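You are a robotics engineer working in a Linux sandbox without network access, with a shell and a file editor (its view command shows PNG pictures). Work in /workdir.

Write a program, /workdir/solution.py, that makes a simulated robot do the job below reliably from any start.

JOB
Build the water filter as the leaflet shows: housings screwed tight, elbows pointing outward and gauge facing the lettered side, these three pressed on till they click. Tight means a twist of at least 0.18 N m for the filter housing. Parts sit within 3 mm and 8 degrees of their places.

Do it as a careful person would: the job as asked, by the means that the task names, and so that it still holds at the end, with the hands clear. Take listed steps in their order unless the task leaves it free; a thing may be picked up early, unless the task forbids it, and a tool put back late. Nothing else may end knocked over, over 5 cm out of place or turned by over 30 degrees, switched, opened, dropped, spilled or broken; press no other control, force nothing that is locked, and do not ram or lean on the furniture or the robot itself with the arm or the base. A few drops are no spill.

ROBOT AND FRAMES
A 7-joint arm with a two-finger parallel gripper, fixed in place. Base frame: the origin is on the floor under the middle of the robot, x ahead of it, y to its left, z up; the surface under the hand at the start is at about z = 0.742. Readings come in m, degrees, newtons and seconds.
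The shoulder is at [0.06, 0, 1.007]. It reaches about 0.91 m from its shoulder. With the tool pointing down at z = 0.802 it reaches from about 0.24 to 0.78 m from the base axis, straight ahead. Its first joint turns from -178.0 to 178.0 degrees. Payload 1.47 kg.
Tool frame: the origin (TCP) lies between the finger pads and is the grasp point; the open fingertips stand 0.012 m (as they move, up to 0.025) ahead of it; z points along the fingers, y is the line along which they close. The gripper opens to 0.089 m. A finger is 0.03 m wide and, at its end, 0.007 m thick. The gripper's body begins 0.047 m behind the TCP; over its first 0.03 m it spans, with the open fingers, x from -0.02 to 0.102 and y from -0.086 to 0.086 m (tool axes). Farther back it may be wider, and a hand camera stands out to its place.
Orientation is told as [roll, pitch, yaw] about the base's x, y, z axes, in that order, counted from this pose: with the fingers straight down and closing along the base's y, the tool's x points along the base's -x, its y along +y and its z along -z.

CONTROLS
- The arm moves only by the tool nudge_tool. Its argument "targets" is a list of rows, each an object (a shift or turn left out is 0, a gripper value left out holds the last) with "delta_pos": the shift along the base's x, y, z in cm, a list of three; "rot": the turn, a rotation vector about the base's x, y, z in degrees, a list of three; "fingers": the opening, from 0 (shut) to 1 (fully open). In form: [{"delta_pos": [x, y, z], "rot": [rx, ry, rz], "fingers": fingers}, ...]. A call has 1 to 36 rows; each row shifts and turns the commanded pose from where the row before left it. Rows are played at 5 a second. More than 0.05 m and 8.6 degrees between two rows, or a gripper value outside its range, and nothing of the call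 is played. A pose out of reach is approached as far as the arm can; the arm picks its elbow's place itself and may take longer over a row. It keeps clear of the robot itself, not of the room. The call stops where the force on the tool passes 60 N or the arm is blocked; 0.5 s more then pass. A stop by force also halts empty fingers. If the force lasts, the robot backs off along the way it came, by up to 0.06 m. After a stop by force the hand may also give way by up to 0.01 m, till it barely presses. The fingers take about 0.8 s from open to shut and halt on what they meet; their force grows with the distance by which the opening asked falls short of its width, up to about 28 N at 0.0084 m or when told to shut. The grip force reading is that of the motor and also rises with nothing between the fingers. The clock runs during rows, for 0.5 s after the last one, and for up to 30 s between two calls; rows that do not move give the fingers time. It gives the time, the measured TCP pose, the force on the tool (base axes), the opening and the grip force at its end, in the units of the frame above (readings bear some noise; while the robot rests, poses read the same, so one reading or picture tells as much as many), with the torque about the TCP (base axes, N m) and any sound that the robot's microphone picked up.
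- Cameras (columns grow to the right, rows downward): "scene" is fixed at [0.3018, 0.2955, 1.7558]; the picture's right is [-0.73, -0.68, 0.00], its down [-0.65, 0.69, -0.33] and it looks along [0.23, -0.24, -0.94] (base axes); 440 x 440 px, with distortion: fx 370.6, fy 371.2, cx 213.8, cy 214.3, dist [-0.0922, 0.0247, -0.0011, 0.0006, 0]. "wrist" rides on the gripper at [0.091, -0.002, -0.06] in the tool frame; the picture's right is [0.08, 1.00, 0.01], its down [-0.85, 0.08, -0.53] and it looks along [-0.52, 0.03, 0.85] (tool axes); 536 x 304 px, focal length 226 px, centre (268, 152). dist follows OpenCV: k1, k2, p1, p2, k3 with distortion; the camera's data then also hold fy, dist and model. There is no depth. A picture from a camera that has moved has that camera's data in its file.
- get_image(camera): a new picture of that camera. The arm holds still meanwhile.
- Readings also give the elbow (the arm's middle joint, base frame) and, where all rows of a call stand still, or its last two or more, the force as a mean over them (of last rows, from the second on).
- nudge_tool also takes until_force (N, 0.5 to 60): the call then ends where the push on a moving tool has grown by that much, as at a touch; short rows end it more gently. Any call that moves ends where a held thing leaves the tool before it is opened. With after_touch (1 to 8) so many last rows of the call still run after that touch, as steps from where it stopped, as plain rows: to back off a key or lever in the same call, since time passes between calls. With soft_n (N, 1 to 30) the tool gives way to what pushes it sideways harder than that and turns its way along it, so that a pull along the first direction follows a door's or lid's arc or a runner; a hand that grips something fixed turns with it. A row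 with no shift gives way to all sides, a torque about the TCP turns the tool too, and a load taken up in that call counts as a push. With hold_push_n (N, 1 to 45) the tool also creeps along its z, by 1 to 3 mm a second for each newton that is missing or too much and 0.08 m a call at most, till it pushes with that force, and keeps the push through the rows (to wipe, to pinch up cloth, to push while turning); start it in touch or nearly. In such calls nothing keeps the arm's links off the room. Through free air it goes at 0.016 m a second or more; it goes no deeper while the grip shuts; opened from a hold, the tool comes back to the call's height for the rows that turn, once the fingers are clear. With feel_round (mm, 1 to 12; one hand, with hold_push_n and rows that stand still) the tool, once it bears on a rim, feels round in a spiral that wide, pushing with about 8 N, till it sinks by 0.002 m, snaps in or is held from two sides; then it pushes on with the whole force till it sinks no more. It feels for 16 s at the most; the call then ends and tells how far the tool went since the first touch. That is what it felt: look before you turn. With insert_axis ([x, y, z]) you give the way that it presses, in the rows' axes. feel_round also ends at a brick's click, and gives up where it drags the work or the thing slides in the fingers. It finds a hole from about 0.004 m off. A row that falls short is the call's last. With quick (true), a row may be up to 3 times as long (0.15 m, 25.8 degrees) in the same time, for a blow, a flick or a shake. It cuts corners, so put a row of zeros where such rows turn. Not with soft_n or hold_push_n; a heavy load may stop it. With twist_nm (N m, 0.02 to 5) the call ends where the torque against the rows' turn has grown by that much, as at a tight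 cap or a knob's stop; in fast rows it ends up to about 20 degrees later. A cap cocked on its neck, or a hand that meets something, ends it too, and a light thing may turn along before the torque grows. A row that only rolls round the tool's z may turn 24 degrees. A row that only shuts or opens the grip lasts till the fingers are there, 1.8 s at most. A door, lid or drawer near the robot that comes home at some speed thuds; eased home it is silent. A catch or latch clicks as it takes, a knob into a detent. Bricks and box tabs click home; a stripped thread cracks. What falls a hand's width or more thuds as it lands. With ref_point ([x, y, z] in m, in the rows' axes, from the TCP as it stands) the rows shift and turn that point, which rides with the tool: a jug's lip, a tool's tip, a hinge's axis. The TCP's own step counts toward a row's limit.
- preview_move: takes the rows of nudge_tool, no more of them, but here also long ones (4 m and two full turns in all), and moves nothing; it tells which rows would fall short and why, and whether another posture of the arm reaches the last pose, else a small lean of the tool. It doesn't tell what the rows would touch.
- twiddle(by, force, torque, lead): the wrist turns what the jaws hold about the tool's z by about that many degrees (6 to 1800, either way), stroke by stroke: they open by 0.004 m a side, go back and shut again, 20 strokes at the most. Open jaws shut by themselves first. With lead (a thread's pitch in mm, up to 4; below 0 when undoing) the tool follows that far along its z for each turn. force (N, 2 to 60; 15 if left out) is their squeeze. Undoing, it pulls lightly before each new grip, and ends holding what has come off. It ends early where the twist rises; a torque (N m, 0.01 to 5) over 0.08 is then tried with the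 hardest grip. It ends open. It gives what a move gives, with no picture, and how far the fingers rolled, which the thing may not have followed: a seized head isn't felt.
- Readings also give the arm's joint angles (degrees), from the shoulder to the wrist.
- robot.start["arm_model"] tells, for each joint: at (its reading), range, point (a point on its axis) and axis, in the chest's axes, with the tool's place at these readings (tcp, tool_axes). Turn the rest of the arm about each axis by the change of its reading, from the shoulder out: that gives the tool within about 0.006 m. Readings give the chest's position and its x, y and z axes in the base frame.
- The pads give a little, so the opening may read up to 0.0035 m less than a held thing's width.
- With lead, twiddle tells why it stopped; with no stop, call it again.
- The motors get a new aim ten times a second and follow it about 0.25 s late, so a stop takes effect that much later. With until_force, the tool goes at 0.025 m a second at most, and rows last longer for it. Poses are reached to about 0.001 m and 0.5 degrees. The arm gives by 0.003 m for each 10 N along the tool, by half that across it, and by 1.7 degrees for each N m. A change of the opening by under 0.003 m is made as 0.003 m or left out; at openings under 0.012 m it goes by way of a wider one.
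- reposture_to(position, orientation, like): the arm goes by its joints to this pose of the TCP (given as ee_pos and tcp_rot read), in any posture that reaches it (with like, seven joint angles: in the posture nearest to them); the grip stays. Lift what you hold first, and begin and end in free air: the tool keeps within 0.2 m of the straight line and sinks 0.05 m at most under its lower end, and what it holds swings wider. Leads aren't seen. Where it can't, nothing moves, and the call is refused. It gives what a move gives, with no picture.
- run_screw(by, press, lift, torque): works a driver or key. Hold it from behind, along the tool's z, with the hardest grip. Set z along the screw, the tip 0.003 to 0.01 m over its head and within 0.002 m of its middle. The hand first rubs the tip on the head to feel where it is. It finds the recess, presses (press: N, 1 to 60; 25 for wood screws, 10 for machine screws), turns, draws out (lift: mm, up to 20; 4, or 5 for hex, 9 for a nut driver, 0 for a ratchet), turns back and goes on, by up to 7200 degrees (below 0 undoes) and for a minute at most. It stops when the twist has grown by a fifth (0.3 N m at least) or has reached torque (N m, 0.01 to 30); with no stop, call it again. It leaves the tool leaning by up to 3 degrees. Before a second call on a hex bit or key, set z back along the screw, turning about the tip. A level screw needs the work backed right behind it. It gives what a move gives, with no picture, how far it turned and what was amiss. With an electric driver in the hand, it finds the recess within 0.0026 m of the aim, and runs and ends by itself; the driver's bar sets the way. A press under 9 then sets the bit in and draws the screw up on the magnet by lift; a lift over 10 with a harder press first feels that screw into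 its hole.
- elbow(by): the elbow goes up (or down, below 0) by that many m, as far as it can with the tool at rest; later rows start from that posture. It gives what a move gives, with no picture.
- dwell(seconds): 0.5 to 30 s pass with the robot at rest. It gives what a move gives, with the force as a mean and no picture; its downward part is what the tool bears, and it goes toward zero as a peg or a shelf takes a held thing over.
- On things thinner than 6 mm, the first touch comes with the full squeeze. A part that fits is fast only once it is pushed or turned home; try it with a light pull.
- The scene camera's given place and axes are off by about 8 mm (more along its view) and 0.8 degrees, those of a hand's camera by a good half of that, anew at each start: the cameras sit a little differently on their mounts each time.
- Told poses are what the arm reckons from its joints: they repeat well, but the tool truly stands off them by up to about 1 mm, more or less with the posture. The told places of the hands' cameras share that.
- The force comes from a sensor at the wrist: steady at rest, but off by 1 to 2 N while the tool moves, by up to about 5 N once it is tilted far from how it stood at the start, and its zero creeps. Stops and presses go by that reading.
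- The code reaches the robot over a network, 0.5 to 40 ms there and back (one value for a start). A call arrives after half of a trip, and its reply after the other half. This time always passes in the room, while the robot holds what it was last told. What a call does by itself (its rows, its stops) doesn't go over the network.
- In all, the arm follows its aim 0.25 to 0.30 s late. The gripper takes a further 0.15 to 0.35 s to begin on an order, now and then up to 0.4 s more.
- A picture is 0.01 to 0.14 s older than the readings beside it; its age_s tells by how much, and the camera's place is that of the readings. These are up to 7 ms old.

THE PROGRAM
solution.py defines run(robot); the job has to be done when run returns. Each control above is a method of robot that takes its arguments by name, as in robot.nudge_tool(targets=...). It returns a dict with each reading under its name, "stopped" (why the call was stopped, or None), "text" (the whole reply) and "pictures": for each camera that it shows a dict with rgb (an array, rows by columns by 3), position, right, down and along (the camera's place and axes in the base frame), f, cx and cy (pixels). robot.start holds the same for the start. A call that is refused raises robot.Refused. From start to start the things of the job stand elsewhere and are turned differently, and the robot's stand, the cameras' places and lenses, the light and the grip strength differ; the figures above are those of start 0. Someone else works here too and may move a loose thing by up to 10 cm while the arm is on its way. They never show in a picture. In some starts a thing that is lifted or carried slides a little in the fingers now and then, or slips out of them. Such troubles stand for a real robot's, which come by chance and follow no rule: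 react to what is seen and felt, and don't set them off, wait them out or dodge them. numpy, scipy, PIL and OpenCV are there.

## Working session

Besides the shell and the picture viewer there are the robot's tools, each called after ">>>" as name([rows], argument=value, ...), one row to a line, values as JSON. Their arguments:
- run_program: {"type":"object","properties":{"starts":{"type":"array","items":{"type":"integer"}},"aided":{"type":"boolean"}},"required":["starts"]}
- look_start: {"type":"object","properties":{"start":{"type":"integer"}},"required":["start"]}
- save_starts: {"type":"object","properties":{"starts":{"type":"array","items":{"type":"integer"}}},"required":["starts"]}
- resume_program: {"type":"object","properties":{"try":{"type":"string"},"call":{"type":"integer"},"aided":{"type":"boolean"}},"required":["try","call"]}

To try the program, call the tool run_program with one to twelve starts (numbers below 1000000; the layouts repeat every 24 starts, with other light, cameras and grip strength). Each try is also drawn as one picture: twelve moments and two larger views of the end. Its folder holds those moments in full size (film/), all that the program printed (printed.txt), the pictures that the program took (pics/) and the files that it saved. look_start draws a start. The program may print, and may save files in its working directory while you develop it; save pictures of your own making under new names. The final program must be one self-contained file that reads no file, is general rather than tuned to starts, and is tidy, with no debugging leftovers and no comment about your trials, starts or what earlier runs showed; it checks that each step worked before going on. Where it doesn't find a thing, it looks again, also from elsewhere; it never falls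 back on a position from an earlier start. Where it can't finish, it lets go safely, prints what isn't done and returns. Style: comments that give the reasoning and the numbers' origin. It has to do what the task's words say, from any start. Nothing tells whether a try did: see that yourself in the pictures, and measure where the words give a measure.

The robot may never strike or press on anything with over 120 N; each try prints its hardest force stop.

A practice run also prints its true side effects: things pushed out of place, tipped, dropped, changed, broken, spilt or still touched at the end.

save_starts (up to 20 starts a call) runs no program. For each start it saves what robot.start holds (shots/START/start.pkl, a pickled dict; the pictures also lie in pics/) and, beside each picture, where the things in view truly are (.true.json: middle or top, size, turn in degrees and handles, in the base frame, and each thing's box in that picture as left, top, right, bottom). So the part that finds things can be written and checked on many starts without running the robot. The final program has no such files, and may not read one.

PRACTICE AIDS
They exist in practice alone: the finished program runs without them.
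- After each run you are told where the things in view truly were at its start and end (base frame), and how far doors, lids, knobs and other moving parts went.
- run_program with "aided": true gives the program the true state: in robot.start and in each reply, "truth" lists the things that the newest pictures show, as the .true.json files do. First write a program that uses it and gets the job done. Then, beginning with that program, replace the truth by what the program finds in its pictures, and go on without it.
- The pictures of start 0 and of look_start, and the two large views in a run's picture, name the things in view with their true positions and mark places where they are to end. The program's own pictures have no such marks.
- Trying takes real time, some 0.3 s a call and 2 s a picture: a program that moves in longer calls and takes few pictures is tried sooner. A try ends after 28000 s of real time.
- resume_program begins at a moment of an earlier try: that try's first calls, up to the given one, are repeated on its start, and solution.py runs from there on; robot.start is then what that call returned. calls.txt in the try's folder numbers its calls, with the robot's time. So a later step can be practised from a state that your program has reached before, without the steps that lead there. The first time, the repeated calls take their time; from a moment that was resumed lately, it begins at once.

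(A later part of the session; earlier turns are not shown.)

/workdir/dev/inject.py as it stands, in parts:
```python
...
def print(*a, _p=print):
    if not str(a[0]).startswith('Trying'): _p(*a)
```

>>> run_program(starts=[72,73,74,75,76,77,78,79,80,81,82,83])

```text
start 72: the program ran to its end; ended at 1115 s after 587 calls; force stops 0; side effects: none; picture: runs/050_start72/film.png
truly, at the start (base frame, m): filter head middle [0.55, 0.042, 0.769], turned -108.0 degrees; seat washer middle [0.449, 0.433, 0.75], turned -41.0 degrees; end cap middle [0.549, 0.438, 0.752], turned 29.0 degrees; sediment cartridge middle [0.598, 0.399, 0.79], turned -73.0 degrees; seat washer middle [0.435, 0.383, 0.75], turned 31.0 degrees; end cap middle [0.513, 0.329, 0.752], turned 12.0 degrees; carbon cartridge middle [0.584, 0.261, 0.79], turned -106.0 degrees; seat washer middle [0.416, 0.289, 0.75], turned -171.0 degrees; end cap middle [0.485, 0.269, 0.752], turned 19.0 degrees; softener cartridge middle [0.603, 0.318, 0.79], turned 103.0 degrees; inlet elbow middle [0.408, -0.203, 0.762], turned -170.0 degrees; outlet elbow middle [0.382, -0.31, 0.762], turned -136.0 degrees; filter housing middle [0.553, -0.195, 0.809], turned 63.0 degrees; pressure gauge middle [0.457, -0.261, 0.773], turned -153.0 degrees; filter housing middle [0.57, -0.268, 0.809], turned 112.0 degrees; filter housing middle [0.538, -0.35, 0.809], turned 125.0 degrees
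truly, at the end (base frame, m): filter head middle [0.549, 0.042, 0.769], turned -108.0 degrees; inlet elbow middle [0.552, 0.169, 0.787], turned -109.0 degrees; outlet elbow middle [0.476, -0.061, 0.787], turned -109.0 degrees; filter housing middle [0.591, 0.113, 0.835], turned 18.0 degrees; pressure gauge middle [0.499, 0.016, 0.799], turned -108.0 degrees; filter housing middle [0.565, 0.037, 0.835], turned 77.0 degrees; filter housing middle [0.54, -0.039, 0.835], turned -61.0 degrees; parts tray middle [0.506, -0.259, 0.749], turned -97.0 degrees
The filter is built.

start 73: the program ran to its end; ended at 1149 s after 596 calls; force stops 0; side effects: none; picture: runs/050_start73/film.png
truly, at the start (base frame, m): filter head middle [0.613, 0.118, 0.761], turned -96.0 degrees; seat washer middle [0.463, 0.497, 0.741], turned -139.0 degrees; end cap middle [0.508, 0.504, 0.744], turned -35.0 degrees; sediment cartridge middle [0.627, 0.489, 0.782], turned -127.0 degrees; seat washer middle [0.418, 0.401, 0.741], turned -52.0 degrees; end cap middle [0.52, 0.392, 0.744], turned -118.0 degrees; carbon cartridge middle [0.62, 0.392, 0.782], turned -19.0 degrees; seat washer middle [0.434, 0.346, 0.741], turned -143.0 degrees; end cap middle [0.49, 0.34, 0.744], turned -33.0 degrees; softener cartridge middle [0.61, 0.34, 0.782], turned -170.0 degrees; inlet elbow middle [0.487, -0.133, 0.753], turned -179.0 degrees; outlet elbow middle [0.497, -0.297, 0.753], turned -103.0 degrees; filter housing middle [0.664, -0.086, 0.802], turned 157.0 degrees; pressure gauge middle [0.566, -0.19, 0.765], turned -129.0 degrees; filter housing middle [0.677, -0.17, 0.802], turned -58.0 degrees; filter housing middle [0.658, -0.261, 0.802], turned 103.0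 degrees
truly, at the end (base frame, m): filter head middle [0.613, 0.118, 0.761], turned -96.0 degrees; sediment cartridge middle [0.639, 0.198, 0.817], turned -173.0 degrees; carbon cartridge middle [0.631, 0.116, 0.817], turned -66.0 degrees; softener cartridge middle [0.621, 0.035, 0.817], turned 115.0 degrees; inlet elbow middle [0.588, 0.246, 0.78], turned -97.0 degrees; outlet elbow middle [0.561, -0.001, 0.78], turned -99.0 degrees; filter housing middle [0.639, 0.198, 0.828], turned 95.0 degrees; pressure gauge middle [0.568, 0.082, 0.792], turned -96.0 degrees; filter housing middle [0.63, 0.116, 0.828], turned -169.0 degrees; filter housing middle [0.621, 0.035, 0.828], turned -86.0 degrees; parts tray middle [0.602, -0.196, 0.74], turned -79.0 degrees
The filter is built.

start 74: the program ran to its end; ended at 1114 s after 600 calls; force stops 0; side effects: none; picture: runs/050_start74/film.png
truly, at the start (base frame, m): filter head middle [0.545, 0.051, 0.776], turned -82.0 degrees; seat washer middle [0.441, 0.41, 0.754], turned -102.0 degrees; end cap middle [0.484, 0.447, 0.756], turned -12.0 degrees; sediment cartridge middle [0.584, 0.374, 0.799], turned -153.0 degrees; seat washer middle [0.406, 0.355, 0.754], turned 130.0 degrees; end cap middle [0.505, 0.375, 0.756], turned 98.0 degrees; carbon cartridge middle [0.577, 0.451, 0.799], turned -154.0 degrees; seat washer middle [0.415, 0.29, 0.754], turned 31.0 degrees; end cap middle [0.486, 0.276, 0.756], turned 36.0 degrees; softener cartridge middle [0.574, 0.275, 0.799], turned 173.0 degrees; inlet elbow middle [0.445, -0.339, 0.767], turned 25.0 degrees; outlet elbow middle [0.427, -0.227, 0.767], turned 156.0 degrees; filter housing middle [0.607, -0.193, 0.82], turned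 168.0 degrees; pressure gauge middle [0.523, -0.257, 0.78], turned 50.0 degrees; filter housing middle [0.599, -0.276, 0.82], turned 35.0 degrees; filter housing middle [0.632, -0.343, 0.82], turned -112.0 degrees
truly, at the end (base frame, m): filter head middle [0.545, 0.051, 0.776], turned -82.0 degrees; sediment cartridge middle [0.552, 0.142, 0.838], turned 175.0 degrees; carbon cartridge middle [0.565, 0.053, 0.838], turned 123.0 degrees; softener cartridge middle [0.577, -0.036, 0.838], turned 132.0 degrees; inlet elbow middle [0.485, 0.18, 0.797], turned -82.0 degrees; outlet elbow middle [0.522, -0.09, 0.797], turned -81.0 degrees; filter housing middle [0.552, 0.143, 0.85], turned -90.0 degrees; pressure gauge middle [0.508, 0.0, 0.81], turned -82.0 degrees; filter housing middle [0.564, 0.053, 0.85], turned 119.0 degrees; filter housing middle [0.576, -0.036, 0.85], turned 170.0 degrees; parts tray middle [0.555, -0.272, 0.752], turned -84.0 degrees
The filter is built.

start 75: the program ran to its end; ended at 1222 s after 647 calls; force stops 0; side effects: none; picture: runs/050_start75/film.png
truly, at the start (base frame, m): filter head middle [0.55, 0.051, 0.776], turned -90.0 degrees; seat washer middle [0.46, 0.449, 0.756], turned -173.0 degrees; end cap middle [0.519, 0.477, 0.758], turned -37.0 degrees; sediment cartridge middle [0.602, 0.442, 0.797], turned 145.0 degrees; seat washer middle [0.428, 0.37, 0.756], turned -93.0 degrees; end cap middle [0.522, 0.392, 0.758], turned 5.0 degrees; carbon cartridge middle [0.62, 0.377, 0.797], turned -177.0 degrees; seat washer middle [0.42, 0.293, 0.756], turned 100.0 degrees; end cap middle [0.502, 0.283, 0.758], turned -171.0 degrees; softener cartridge middle [0.609, 0.275, 0.797],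 turned 44.0 degrees; inlet elbow middle [0.389, -0.198, 0.768], turned 45.0 degrees; outlet elbow middle [0.404, -0.322, 0.768], turned -32.0 degrees; filter housing middle [0.545, -0.156, 0.817], turned -147.0 degrees; pressure gauge middle [0.446, -0.234, 0.78], turned 12.0 degrees; filter housing middle [0.536, -0.262, 0.817], turned -79.0 degrees; filter housing middle [0.537, -0.37, 0.817], turned -63.0 degrees
truly, at the end (base frame, m): filter head middle [0.551, 0.051, 0.776], turned -90.0 degrees; sediment cartridge middle [0.569, 0.134, 0.832], turned 106.0 degrees; carbon cartridge middle [0.569, 0.051, 0.832], turned 113.0 degrees; softener cartridge middle [0.569, -0.032, 0.832], turned 14.0 degrees; inlet elbow middle [0.513, 0.177, 0.795], turned -90.0 degrees; outlet elbow middle [0.512, -0.074, 0.795], turned -91.0 degrees; filter housing middle [0.568, 0.134, 0.844], turned 143.0 degrees; pressure gauge middle [0.51, 0.01, 0.807], turned -90.0 degrees; filter housing middle [0.568, 0.051, 0.844], turned -138.0 degrees; filter housing middle [0.568, -0.032, 0.844], turned 137.0 degrees; parts tray middle [0.498, -0.256, 0.754], turned -94.0 degrees
The filter is built.

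start 76: the program ran to its end; ended at 1164 s after 609 calls; force stops 0; side effects: none; picture: runs/050_start76/film.png
truly, at the start (base frame, m): filter head middle [0.52, -0.095, 0.773], turned -90.0 degrees; seat washer middle [0.393, 0.251, 0.753], turned -158.0 degrees; end cap middle [0.457, 0.281, 0.755], turned -107.0 degrees; sediment cartridge middle [0.549, 0.115, 0.795], turned -56.0 degrees; seat washer middle [0.406, 0.185, 0.753], turned 14.0 degrees; end cap middle [0.479, 0.186, 0.755], turned 29.0 degrees; carbon cartridge middle [0.579, 0.195, 0.795], turned -54.0 degrees; seat washer middle [0.383, 0.13, 0.753], turned 1.0 degrees; end cap middle [0.48, 0.126, 0.755], turned -96.0 degrees; softener cartridge middle [0.574, 0.279, 0.795], turned -6.0 degrees; inlet elbow middle [0.354, -0.306, 0.765], turned 11.0 degrees; outlet elbow middle [0.329, -0.47, 0.765], turned 0.0 degrees; filter housing middle [0.539, -0.344, 0.815], turned -86.0 degrees; pressure gauge middle [0.418, -0.419, 0.778], turned -141.0 degrees; filter housing middle [0.493, -0.421, 0.815], turned 69.0 degrees; filter housing middle [0.521, -0.501, 0.815], turned 130.0 degrees
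truly, at the end (base frame, m): filter head middle [0.521, -0.096, 0.773], turned -90.0 degrees; sediment cartridge middle [0.538, -0.011, 0.831], turned -66.0 degrees; carbon cartridge middle [0.539, -0.096, 0.831], turned -103.0 degrees; softener cartridge middle [0.539, -0.181, 0.831], turned -76.0 degrees; inlet elbow middle [0.48, 0.032, 0.793], turned -89.0 degrees; outlet elbow middle [0.482, -0.224, 0.793], turned -90.0 degrees; filter housing middle [0.538, -0.011, 0.843], turned -53.0 degrees; pressure gauge middle [0.48, -0.138, 0.805], turned -90.0 degrees; filter housing middle [0.538, -0.095, 0.843], turned 92.0 degrees; filter housing middle [0.539, -0.18, 0.843], turned -27.0 degrees; parts tray middle [0.501, 0.199, 0.752], turned -88.0 degrees
Trying again: the seat washer is no longer where it was.
The filter is built.

start 77: the program ran to its end; ended at 1317 s after 696 calls; force stops 0; side effects: none; picture: runs/050_start77/film.png
truly, at the start (base frame, m): filter head middle [0.441, 0.009, 0.767], turned -83.0 degrees; seat washer middle [0.381, 0.439, 0.747], turned 52.0 degrees; end cap middle [0.477, 0.394, 0.749], turned -121.0 degrees; sediment cartridge middle [0.536, 0.335, 0.788], turned 160.0 degrees; seat washer middle [0.41, 0.341, 0.747], turned -92.0 degrees; end cap middle [0.47, 0.342, 0.749], turned 131.0 degrees; carbon cartridge middle [0.577, 0.234, 0.788], turned 119.0 degrees; seat washer middle [0.407, 0.258, 0.747], turned 73.0 degrees; end cap middle [0.455, 0.259, 0.749], turned -126.0 degrees; softener cartridge middle [0.566, 0.4, 0.788], turned -4.0 degrees; inlet elbow middle [0.338, -0.38, 0.759], turned 144.0 degrees; outlet elbow middle [0.358, -0.229, 0.759], turned -154.0 degrees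; filter housing middle [0.498, -0.234, 0.808], turned 172.0 degrees; pressure gauge middle [0.367, -0.317, 0.771], turned -56.0 degrees; filter housing middle [0.485, -0.343, 0.808], turned 121.0 degrees; filter housing middle [0.458, -0.418, 0.808], turned -34.0 degrees
truly, at the end (base frame, m): filter head middle [0.442, 0.01, 0.767], turned -83.0 degrees; sediment cartridge middle [0.448, 0.095, 0.824], turned 140.0 degrees; carbon cartridge middle [0.459, 0.012, 0.824], turned 38.0 degrees; softener cartridge middle [0.47, -0.07, 0.824], turned -65.0 degrees; inlet elbow middle [0.387, 0.13, 0.786], turned -82.0 degrees; outlet elbow middle [0.419, -0.12, 0.786], turned -83.0 degrees; filter housing middle [0.448, 0.095, 0.835], turned -24.0 degrees; pressure gauge middle [0.407, -0.037, 0.798], turned -83.0 degrees; filter housing middle [0.459, 0.012, 0.835], turned -4.0 degrees; filter housing middle [0.47, -0.071, 0.835], turned 20.0 degrees; water filter leaflet middle [0.733, -0.241, 0.871], turned -99.0 degrees; parts tray middle [0.431, -0.31, 0.745], turned -96.0 degrees
Trying again: the seat washer is no longer where it was.
Trying again: the inlet elbow has slid in the fingers.
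The filter is built.

start 78: the program ran to its end; ended at 1092 s after 582 calls; force stops 0; side effects: none; picture: runs/050_start78/film.png
truly, at the start (base frame, m): filter head middle [0.499, 0.045, 0.766], turned -93.0 degrees; seat washer middle [0.401, 0.436, 0.746], turned 158.0 degrees; end cap middle [0.472, 0.461, 0.748], turned 173.0 degrees; sediment cartridge middle [0.586, 0.44, 0.788], turned -35.0 degrees; seat washer middle [0.407, 0.383, 0.746], turned -113.0 degrees; end cap middle [0.47, 0.356, 0.748], turned -143.0 degrees; carbon cartridge middle [0.572, 0.354, 0.788], turned -21.0 degrees; seat washer middle [0.402, 0.311, 0.746], turned -115.0 degrees; end cap middle [0.491, 0.282, 0.748], turned -78.0 degrees; softener cartridge middle [0.558, 0.296, 0.788], turned -151.0 degrees; inlet elbow middle [0.341, -0.324, 0.758], turned -37.0 degrees; outlet elbow middle [0.352, -0.207, 0.758], turned -55.0 degrees; filter housing middle [0.52, -0.182, 0.809], turned 174.0 degrees; pressure gauge middle [0.408, -0.28, 0.771], turned -125.0 degrees; filter housing middle [0.505, -0.252, 0.809], turned -161.0 degrees; filter housing middle [0.519, -0.343, 0.809], turned -25.0 degrees
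truly, at the end (base frame, m): filter head middle [0.499, 0.045, 0.766], turned -93.0 degrees; sediment cartridge middle [0.522, 0.13, 0.826], turned -76.0 degrees; carbon cartridge middle [0.518, 0.044, 0.826], turned -83.0 degrees; softener cartridge middle [0.513, -0.042, 0.826], turned 148.0 degrees; inlet elbow middle [0.466, 0.177, 0.786], turned -93.0 degrees; outlet elbow middle [0.452, -0.083, 0.786], turned -96.0 degrees; filter housing middle [0.522, 0.13, 0.837], turned -75.0 degrees; pressure gauge middle [0.455, 0.004, 0.799], turned -93.0 degrees; filter housing middle [0.517, 0.044, 0.837], turned -69.0 degrees; filter housing middle [0.512, -0.042, 0.837], turned -33.0 degrees; parts tray middle [0.461, -0.26, 0.744], turned -93.0 degrees; water filter leaflet middle [0.77, -0.184, 0.87], turned -97.0 degrees
The filter is built.

start 79: the program ran to its end; ended at 1587 s after 830 calls; force stops 0; side effects: none; picture: runs/050_start79/film.png
truly, at the start (base frame, m): filter head middle [0.547, 0.041, 0.777], turned -105.0 degrees; seat washer middle [0.425, 0.456, 0.755], turned 95.0 degrees; end cap middle [0.499, 0.457, 0.757], turned 106.0 degrees; sediment cartridge middle [0.608, 0.443, 0.8], turned -176.0 degrees; seat washer middle [0.439, 0.367, 0.755], turned 134.0 degrees; end cap middle [0.502, 0.386, 0.757], turned -26.0 degrees; carbon cartridge middle [0.579, 0.384, 0.8], turned -113.0 degrees; seat washer middle [0.437, 0.284, 0.755], turned 86.0 degrees; end cap middle [0.511, 0.282, 0.757], turned -17.0 degrees; softener cartridge middle [0.598, 0.281, 0.8], turned 62.0 degrees; inlet elbow middle [0.382, -0.161, 0.768], turned -37.0 degrees; outlet elbow middle [0.338, -0.3, 0.768], turned -3.0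 degrees; filter housing middle [0.508, -0.183, 0.822], turned 69.0 degrees; pressure gauge middle [0.4, -0.256, 0.781], turned -66.0 degrees; filter housing middle [0.519, -0.258, 0.822], turned 25.0 degrees; filter housing middle [0.497, -0.354, 0.822], turned 2.0 degrees
truly, at the end (base frame, m): filter head middle [0.547, 0.041, 0.777], turned -105.0 degrees; sediment cartridge middle [0.589, 0.124, 0.839], turned 131.0 degrees; carbon cartridge middle [0.566, 0.036, 0.839], turned -167.0 degrees; softener cartridge middle [0.543, -0.052, 0.839], turned 49.0 degrees; inlet elbow middle [0.541, 0.185, 0.798], turned -106.0 degrees; outlet elbow middle [0.471, -0.081, 0.798], turned -105.0 degrees; filter housing middle [0.589, 0.124, 0.852], turned -140.0 degrees; pressure gauge middle [0.492, 0.008, 0.811], turned -105.0 degrees; filter housing middle [0.565, 0.036, 0.852], turned 127.0 degrees; filter housing middle [0.542, -0.052, 0.852], turned 23.0 degrees; parts tray middle [0.46, -0.261, 0.753], turned -102.0 degrees
Trying again: a part slipped out of the fingers.
Trying again: the seat washer is no longer where it was.
Trying again: the seat washer has slid in the fingers.
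Trying again: the seat washer has slid in the fingers.
Trying again: the pressure gauge has slid in the fingers.
The filter is built.

start 80: the program ran to its end; ended at 1051 s after 574 calls; force stops 0; side effects: none; picture: runs/050_start80/film.png
truly, at the start (base frame, m): filter head middle [0.59, 0.019, 0.762], turned -107.0 degrees; seat washer middle [0.442, 0.411, 0.743], turned -110.0 degrees; end cap middle [0.514, 0.45, 0.746], turned -131.0 degrees; sediment cartridge middle [0.591, 0.437, 0.783], turned -90.0 degrees; seat washer middle [0.442, 0.323, 0.743], turned -116.0 degrees; end cap middle [0.495, 0.342, 0.746], turned -135.0 degrees; carbon cartridge middle [0.629, 0.334, 0.783], turned -41.0 degrees; seat washer middle [0.442, 0.241, 0.743], turned -166.0 degrees; end cap middle [0.522, 0.261, 0.746], turned 53.0 degrees; softener cartridge middle [0.608, 0.276, 0.783], turned -146.0 degrees; inlet elbow middle [0.421, -0.208, 0.755], turned -14.0 degrees; outlet elbow middle [0.427, -0.355, 0.755], turned 136.0 degrees; filter housing middle [0.584, -0.202, 0.803], turned 87.0 degrees; pressure gauge middle [0.482, -0.289, 0.767], turned -39.0 degrees; filter housing middle [0.614, -0.273, 0.803], turned -177.0 degrees; filter housing middle [0.589, -0.367, 0.803], turned -76.0 degrees
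truly, at the end (base frame, m): filter head middle [0.59, 0.019, 0.762], turned -107.0 degrees; sediment cartridge middle [0.63, 0.093, 0.818], turned -145.0 degrees; carbon cartridge middle [0.607, 0.015, 0.818], turned -77.0 degrees; softener cartridge middle [0.584, -0.063, 0.818], turned 149.0 degrees; inlet elbow middle [0.589, 0.147, 0.781], turned -106.0 degrees; outlet elbow middle [0.519, -0.087, 0.781], turned -108.0 degrees; filter housing middle [0.63, 0.092, 0.829], turned -111.0 degrees; pressure gauge middle [0.541, -0.008, 0.793], turned -107.0 degrees; filter housing middle [0.607, 0.015, 0.829], turned -45.0 degrees; filter housing middle [0.584, -0.063, 0.829], turned -13.0 degrees; parts tray middle [0.541, -0.291, 0.742], turned -94.0 degrees
The filter is built.

start 81: the program ran to its end; ended at 1219 s after 651 calls; force stops 0; side effects: none; picture: runs/050_start81/film.png
truly, at the start (base frame, m): filter head middle [0.585, 0.039, 0.768], turned -88.0 degrees; seat washer middle [0.436, 0.414, 0.746], turned 43.0 degrees; end cap middle [0.507, 0.394, 0.749], turned -32.0 degrees; sediment cartridge middle [0.58, 0.423, 0.79], turned 67.0 degrees; seat washer middle [0.401, 0.362, 0.746], turned 66.0 degrees; end cap middle [0.49, 0.314, 0.749], turned -107.0 degrees; carbon cartridge middle [0.588, 0.264, 0.79], turned -41.0 degrees; seat washer middle [0.435, 0.271, 0.746], turned -109.0 degrees; end cap middle [0.487, 0.272, 0.749], turned -35.0 degrees; softener cartridge middle [0.59, 0.322, 0.79], turned 169.0 degrees; inlet elbow middle [0.459, -0.368, 0.759], turned 152.0 degrees; outlet elbow middle [0.482, -0.244, 0.759], turned -29.0 degrees; filter housing middle [0.652, -0.214, 0.812], turned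 169.0 degrees; pressure gauge middle [0.56, -0.278, 0.772], turned 96.0 degrees; filter housing middle [0.644, -0.306, 0.812], turned -156.0 degrees; filter housing middle [0.632, -0.382, 0.812], turned -19.0 degrees
truly, at the end (base frame, m): filter head middle [0.586, 0.039, 0.768], turned -88.0 degrees; sediment cartridge middle [0.601, 0.129, 0.829], turned 29.0 degrees; carbon cartridge middle [0.605, 0.04, 0.829], turned -69.0 degrees; softener cartridge middle [0.608, -0.05, 0.829], turned 92.0 degrees; inlet elbow middle [0.538, 0.172, 0.788], turned -85.0 degrees; outlet elbow middle [0.549, -0.098, 0.788], turned -88.0 degrees; filter housing middle [0.601, 0.129, 0.841], turned 153.0 degrees; pressure gauge middle [0.544, -0.008, 0.801], turned -87.0 degrees; filter housing middle [0.604, 0.04, 0.841], turned -141.0 degrees; filter housing middle [0.608, -0.05, 0.841], turned 155.0 degrees
Trying again: the filter housing has slid in the fingers.
The filter is built.

start 82: the program ran to its end; ended at 1099 s after 600 calls; force stops 0; side effects: none; picture: runs/050_start82/film.png
truly, at the start (base frame, m): filter head middle [0.578, -0.021, 0.775], turned -97.0 degrees; seat washer middle [0.562, 0.419, 0.756], turned 156.0 degrees; end cap middle [0.629, 0.38, 0.758], turned 69.0 degrees; sediment cartridge middle [0.642, 0.198, 0.796], turned -165.0 degrees; seat washer middle [0.548, 0.326, 0.756], turned -129.0 degrees; end cap middle [0.584, 0.301, 0.758], turned -135.0 degrees; carbon cartridge middle [0.667, 0.263, 0.796], turned 47.0 degrees; seat washer middle [0.496, 0.22, 0.756], turned -64.0 degrees; end cap middle [0.586, 0.244, 0.758], turned 143.0 degrees; softener cartridge middle [0.72, 0.332, 0.796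], turned 21.0 degrees; inlet elbow middle [0.41, -0.271, 0.767], turned 92.0 degrees; outlet elbow middle [0.411, -0.401, 0.767], turned 10.0 degrees; filter housing middle [0.59, -0.257, 0.815], turned 162.0 degrees; pressure gauge middle [0.501, -0.322, 0.779], turned 19.0 degrees; filter housing middle [0.598, -0.353, 0.815], turned -6.0 degrees; filter housing middle [0.579, -0.432, 0.815], turned 178.0 degrees
truly, at the end (base frame, m): filter head middle [0.579, -0.021, 0.775], turned -97.0 degrees; sediment cartridge middle [0.606, 0.057, 0.83], turned 170.0 degrees; carbon cartridge middle [0.596, -0.023, 0.83], turned -30.0 degrees; softener cartridge middle [0.586, -0.103, 0.83], turned -15.0 degrees; inlet elbow middle [0.556, 0.104, 0.793], turned -95.0 degrees; outlet elbow middle [0.526, -0.137, 0.793], turned -101.0 degrees; filter housing middle [0.605, 0.057, 0.841], turned -99.0 degrees; pressure gauge middle [0.535, -0.056, 0.805], turned -97.0 degrees; filter housing middle [0.595, -0.023, 0.841], turned 144.0 degrees; filter housing middle [0.585, -0.103, 0.841], turned 156.0 degrees
The filter is built.

start 83: the program ran to its end; ended at 1215 s after 633 calls; force stops 0; side effects: none; picture: runs/050_start83/film.png
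truly, at the start (base frame, m): filter head middle [0.611, 0.007, 0.769], turned -100.0 degrees; seat washer middle [0.471, 0.37, 0.749], turned 1.0 degrees; end cap middle [0.518, 0.418, 0.751], turned -35.0 degrees; sediment cartridge middle [0.6, 0.384, 0.791], turned 171.0 degrees; seat washer middle [0.43, 0.295, 0.749], turned -170.0 degrees; end cap middle [0.508, 0.307, 0.751], turned -131.0 degrees; carbon cartridge middle [0.6, 0.303, 0.791], turned 93.0 degrees; seat washer middle [0.435, 0.23, 0.749], turned 73.0 degrees; end cap middle [0.518, 0.258, 0.751], turned 40.0 degrees; softener cartridge middle [0.592, 0.227, 0.791], turned 159.0 degrees; inlet elbow middle [0.426, -0.292, 0.761], turned 113.0 degrees; outlet elbow middle [0.49, -0.389, 0.761], turned -72.0 degrees; filter housing middle [0.614, -0.23, 0.811], turned -22.0 degrees; pressure gauge middle [0.527, -0.312, 0.773], turned 8.0 degrees; filter housing middle [0.614, -0.309, 0.811], turned 154.0 degrees; filter housing middle [0.598, -0.39, 0.811], turned -42.0 degrees
truly, at the end (base frame, m): filter head middle [0.612, 0.007, 0.769], turned -100.0 degrees; sediment cartridge middle [0.644, 0.087, 0.827], turned 130.0 degrees; carbon cartridge middle [0.629, 0.004, 0.827], turned 12.0 degrees; end cap middle [0.615, -0.079, 0.872], turned -65.0 degrees; softener cartridge middle [0.615, -0.079, 0.827], turned 69.0 degrees; inlet elbow middle [0.596, 0.139, 0.789], turned -100.0 degrees; outlet elbow middle [0.551, -0.111, 0.789], turned -103.0 degrees; filter housing middle [0.644, 0.086, 0.838], turned -4.0 degrees; pressure gauge middle [0.564, -0.027, 0.801], turned -100.0 degrees; filter housing middle [0.629, 0.004, 0.838], turned -180.0 degrees; filter housing middle [0.614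, -0.079, 0.838], turned -165.0 degrees
Trying again: the inlet elbow has slid in the fingers.
The filter is built.
```

```bash
cd /workdir
python - <<'E'
import glob, json
from PIL import Image
fs=sorted(glob.glob('runs/050_start72/pics/*_wrist.png'))
print(len(fs))
sel=[fs[i] for i in (30,35,40,44,48,52,56,60,-4)]
W=Image.new('RGB',(536*3,304*3))
for i,f in enumerate(sel): W.paste(Image.open(f),(536*(i%3),304*(i//3)))
W.save('tmp/m72.png'); print(sel)
E
python dev/lint.py; md5sum solution.py; grep -n -i -E "start [0-9]|trial|debug|truth|open\(|pickle" solution.py
```

```text
96
['runs/050_start72/pics/117_wrist.png', 'runs/050_start72/pics/138_wrist.png', 'runs/050_start72/pics/166_wrist.png', 'runs/050_start72/pics/186_wrist.png', 'runs/050_start72/pics/206_wrist.png', 'runs/050_start72/pics/226_wrist.png', 'runs/050_start72/pics/245_wrist.png', 'runs/050_start72/pics/259_wrist.png', 'runs/050_start72/pics/609_wrist.png']
ebf2ca91d01294d11e64e14a9cf69ee7  solution.py
```

View /workdir/tmp/m72.png

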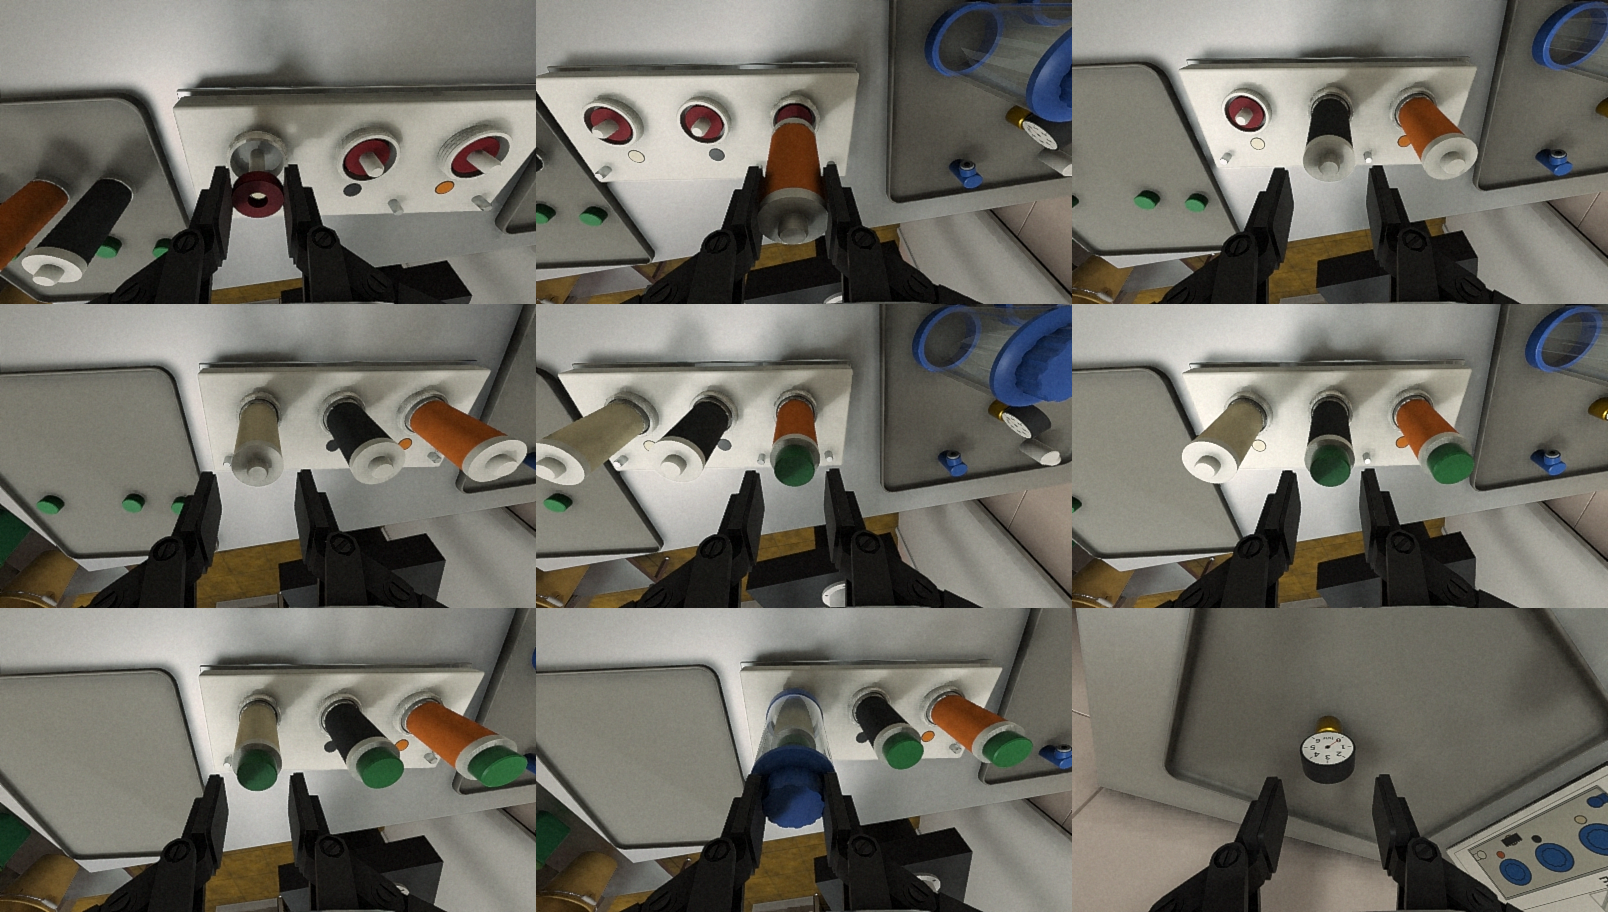

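View /workdir/runs/050_start72/film.png

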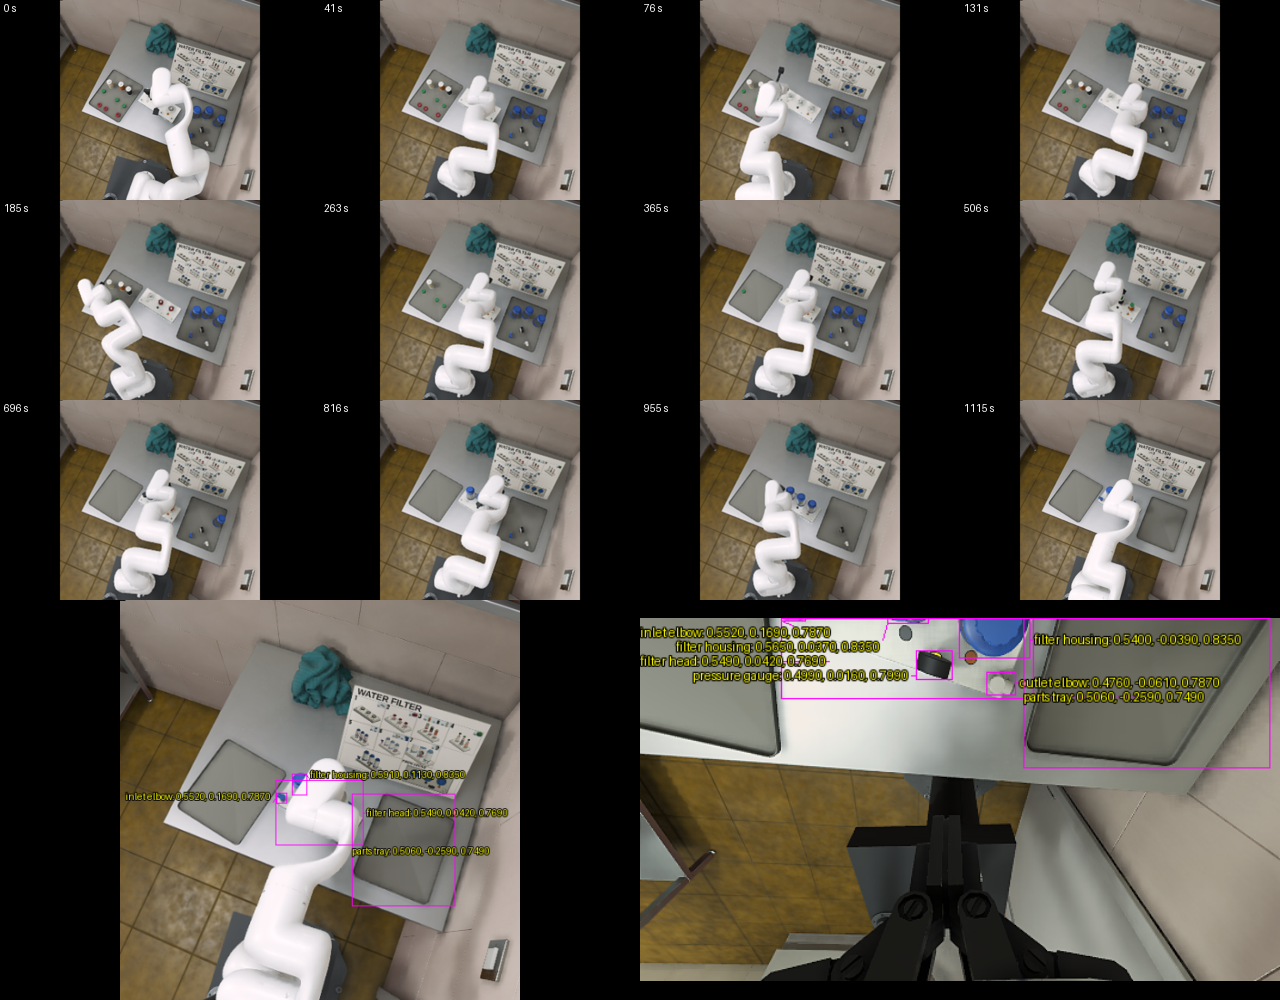

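```bash
cd /workdir; for p in "filter is built" "Not done" "slipped out" "has slid" "no longer where" "Looking again"; do echo "$p: $(grep -l "$p" runs/041_*/printed.txt runs/050_*/printed.txt | sed 's/.*start\([0-9]*\).*/\1/' | tr '\n' ' ')"; done; cat runs/041_*/printed.txt runs/050_*/printed.txt | sort | uniq -c; md5sum runs/041_*/solution.py runs/050_*/solution.py solution.py | cut -c1-32 | uniq -c
```

```text
filter is built: 60 61 62 63 64 65 66 67 68 69 70 71 72 73 74 75 76 77 78 79 80 81 82 83 
Not done: 
slipped out: 60 69 79 
has slid: 62 69 70 77 79 81 83 
no longer where: 62 64 76 77 79 
Looking again: 
     24 The filter is built.
      3 Trying again: a part slipped out of the fingers.
      1 Trying again: the filter housing has slid in the fingers.
      2 Trying again: the inlet elbow has slid in the fingers.
      1 Trying again: the inlet elbow is no longer where it was.
      1 Trying again: the outlet elbow has slid in the fingers.
      2 Trying again: the outlet elbow is no longer where it was.
      2 Trying again: the pressure gauge has slid in the fingers.
      3 Trying again: the seat washer has slid in the fingers.
      3 Trying again: the seat washer is no longer where it was.
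     25 ebf2ca91d01294d11e64e14a9cf69ee7
```

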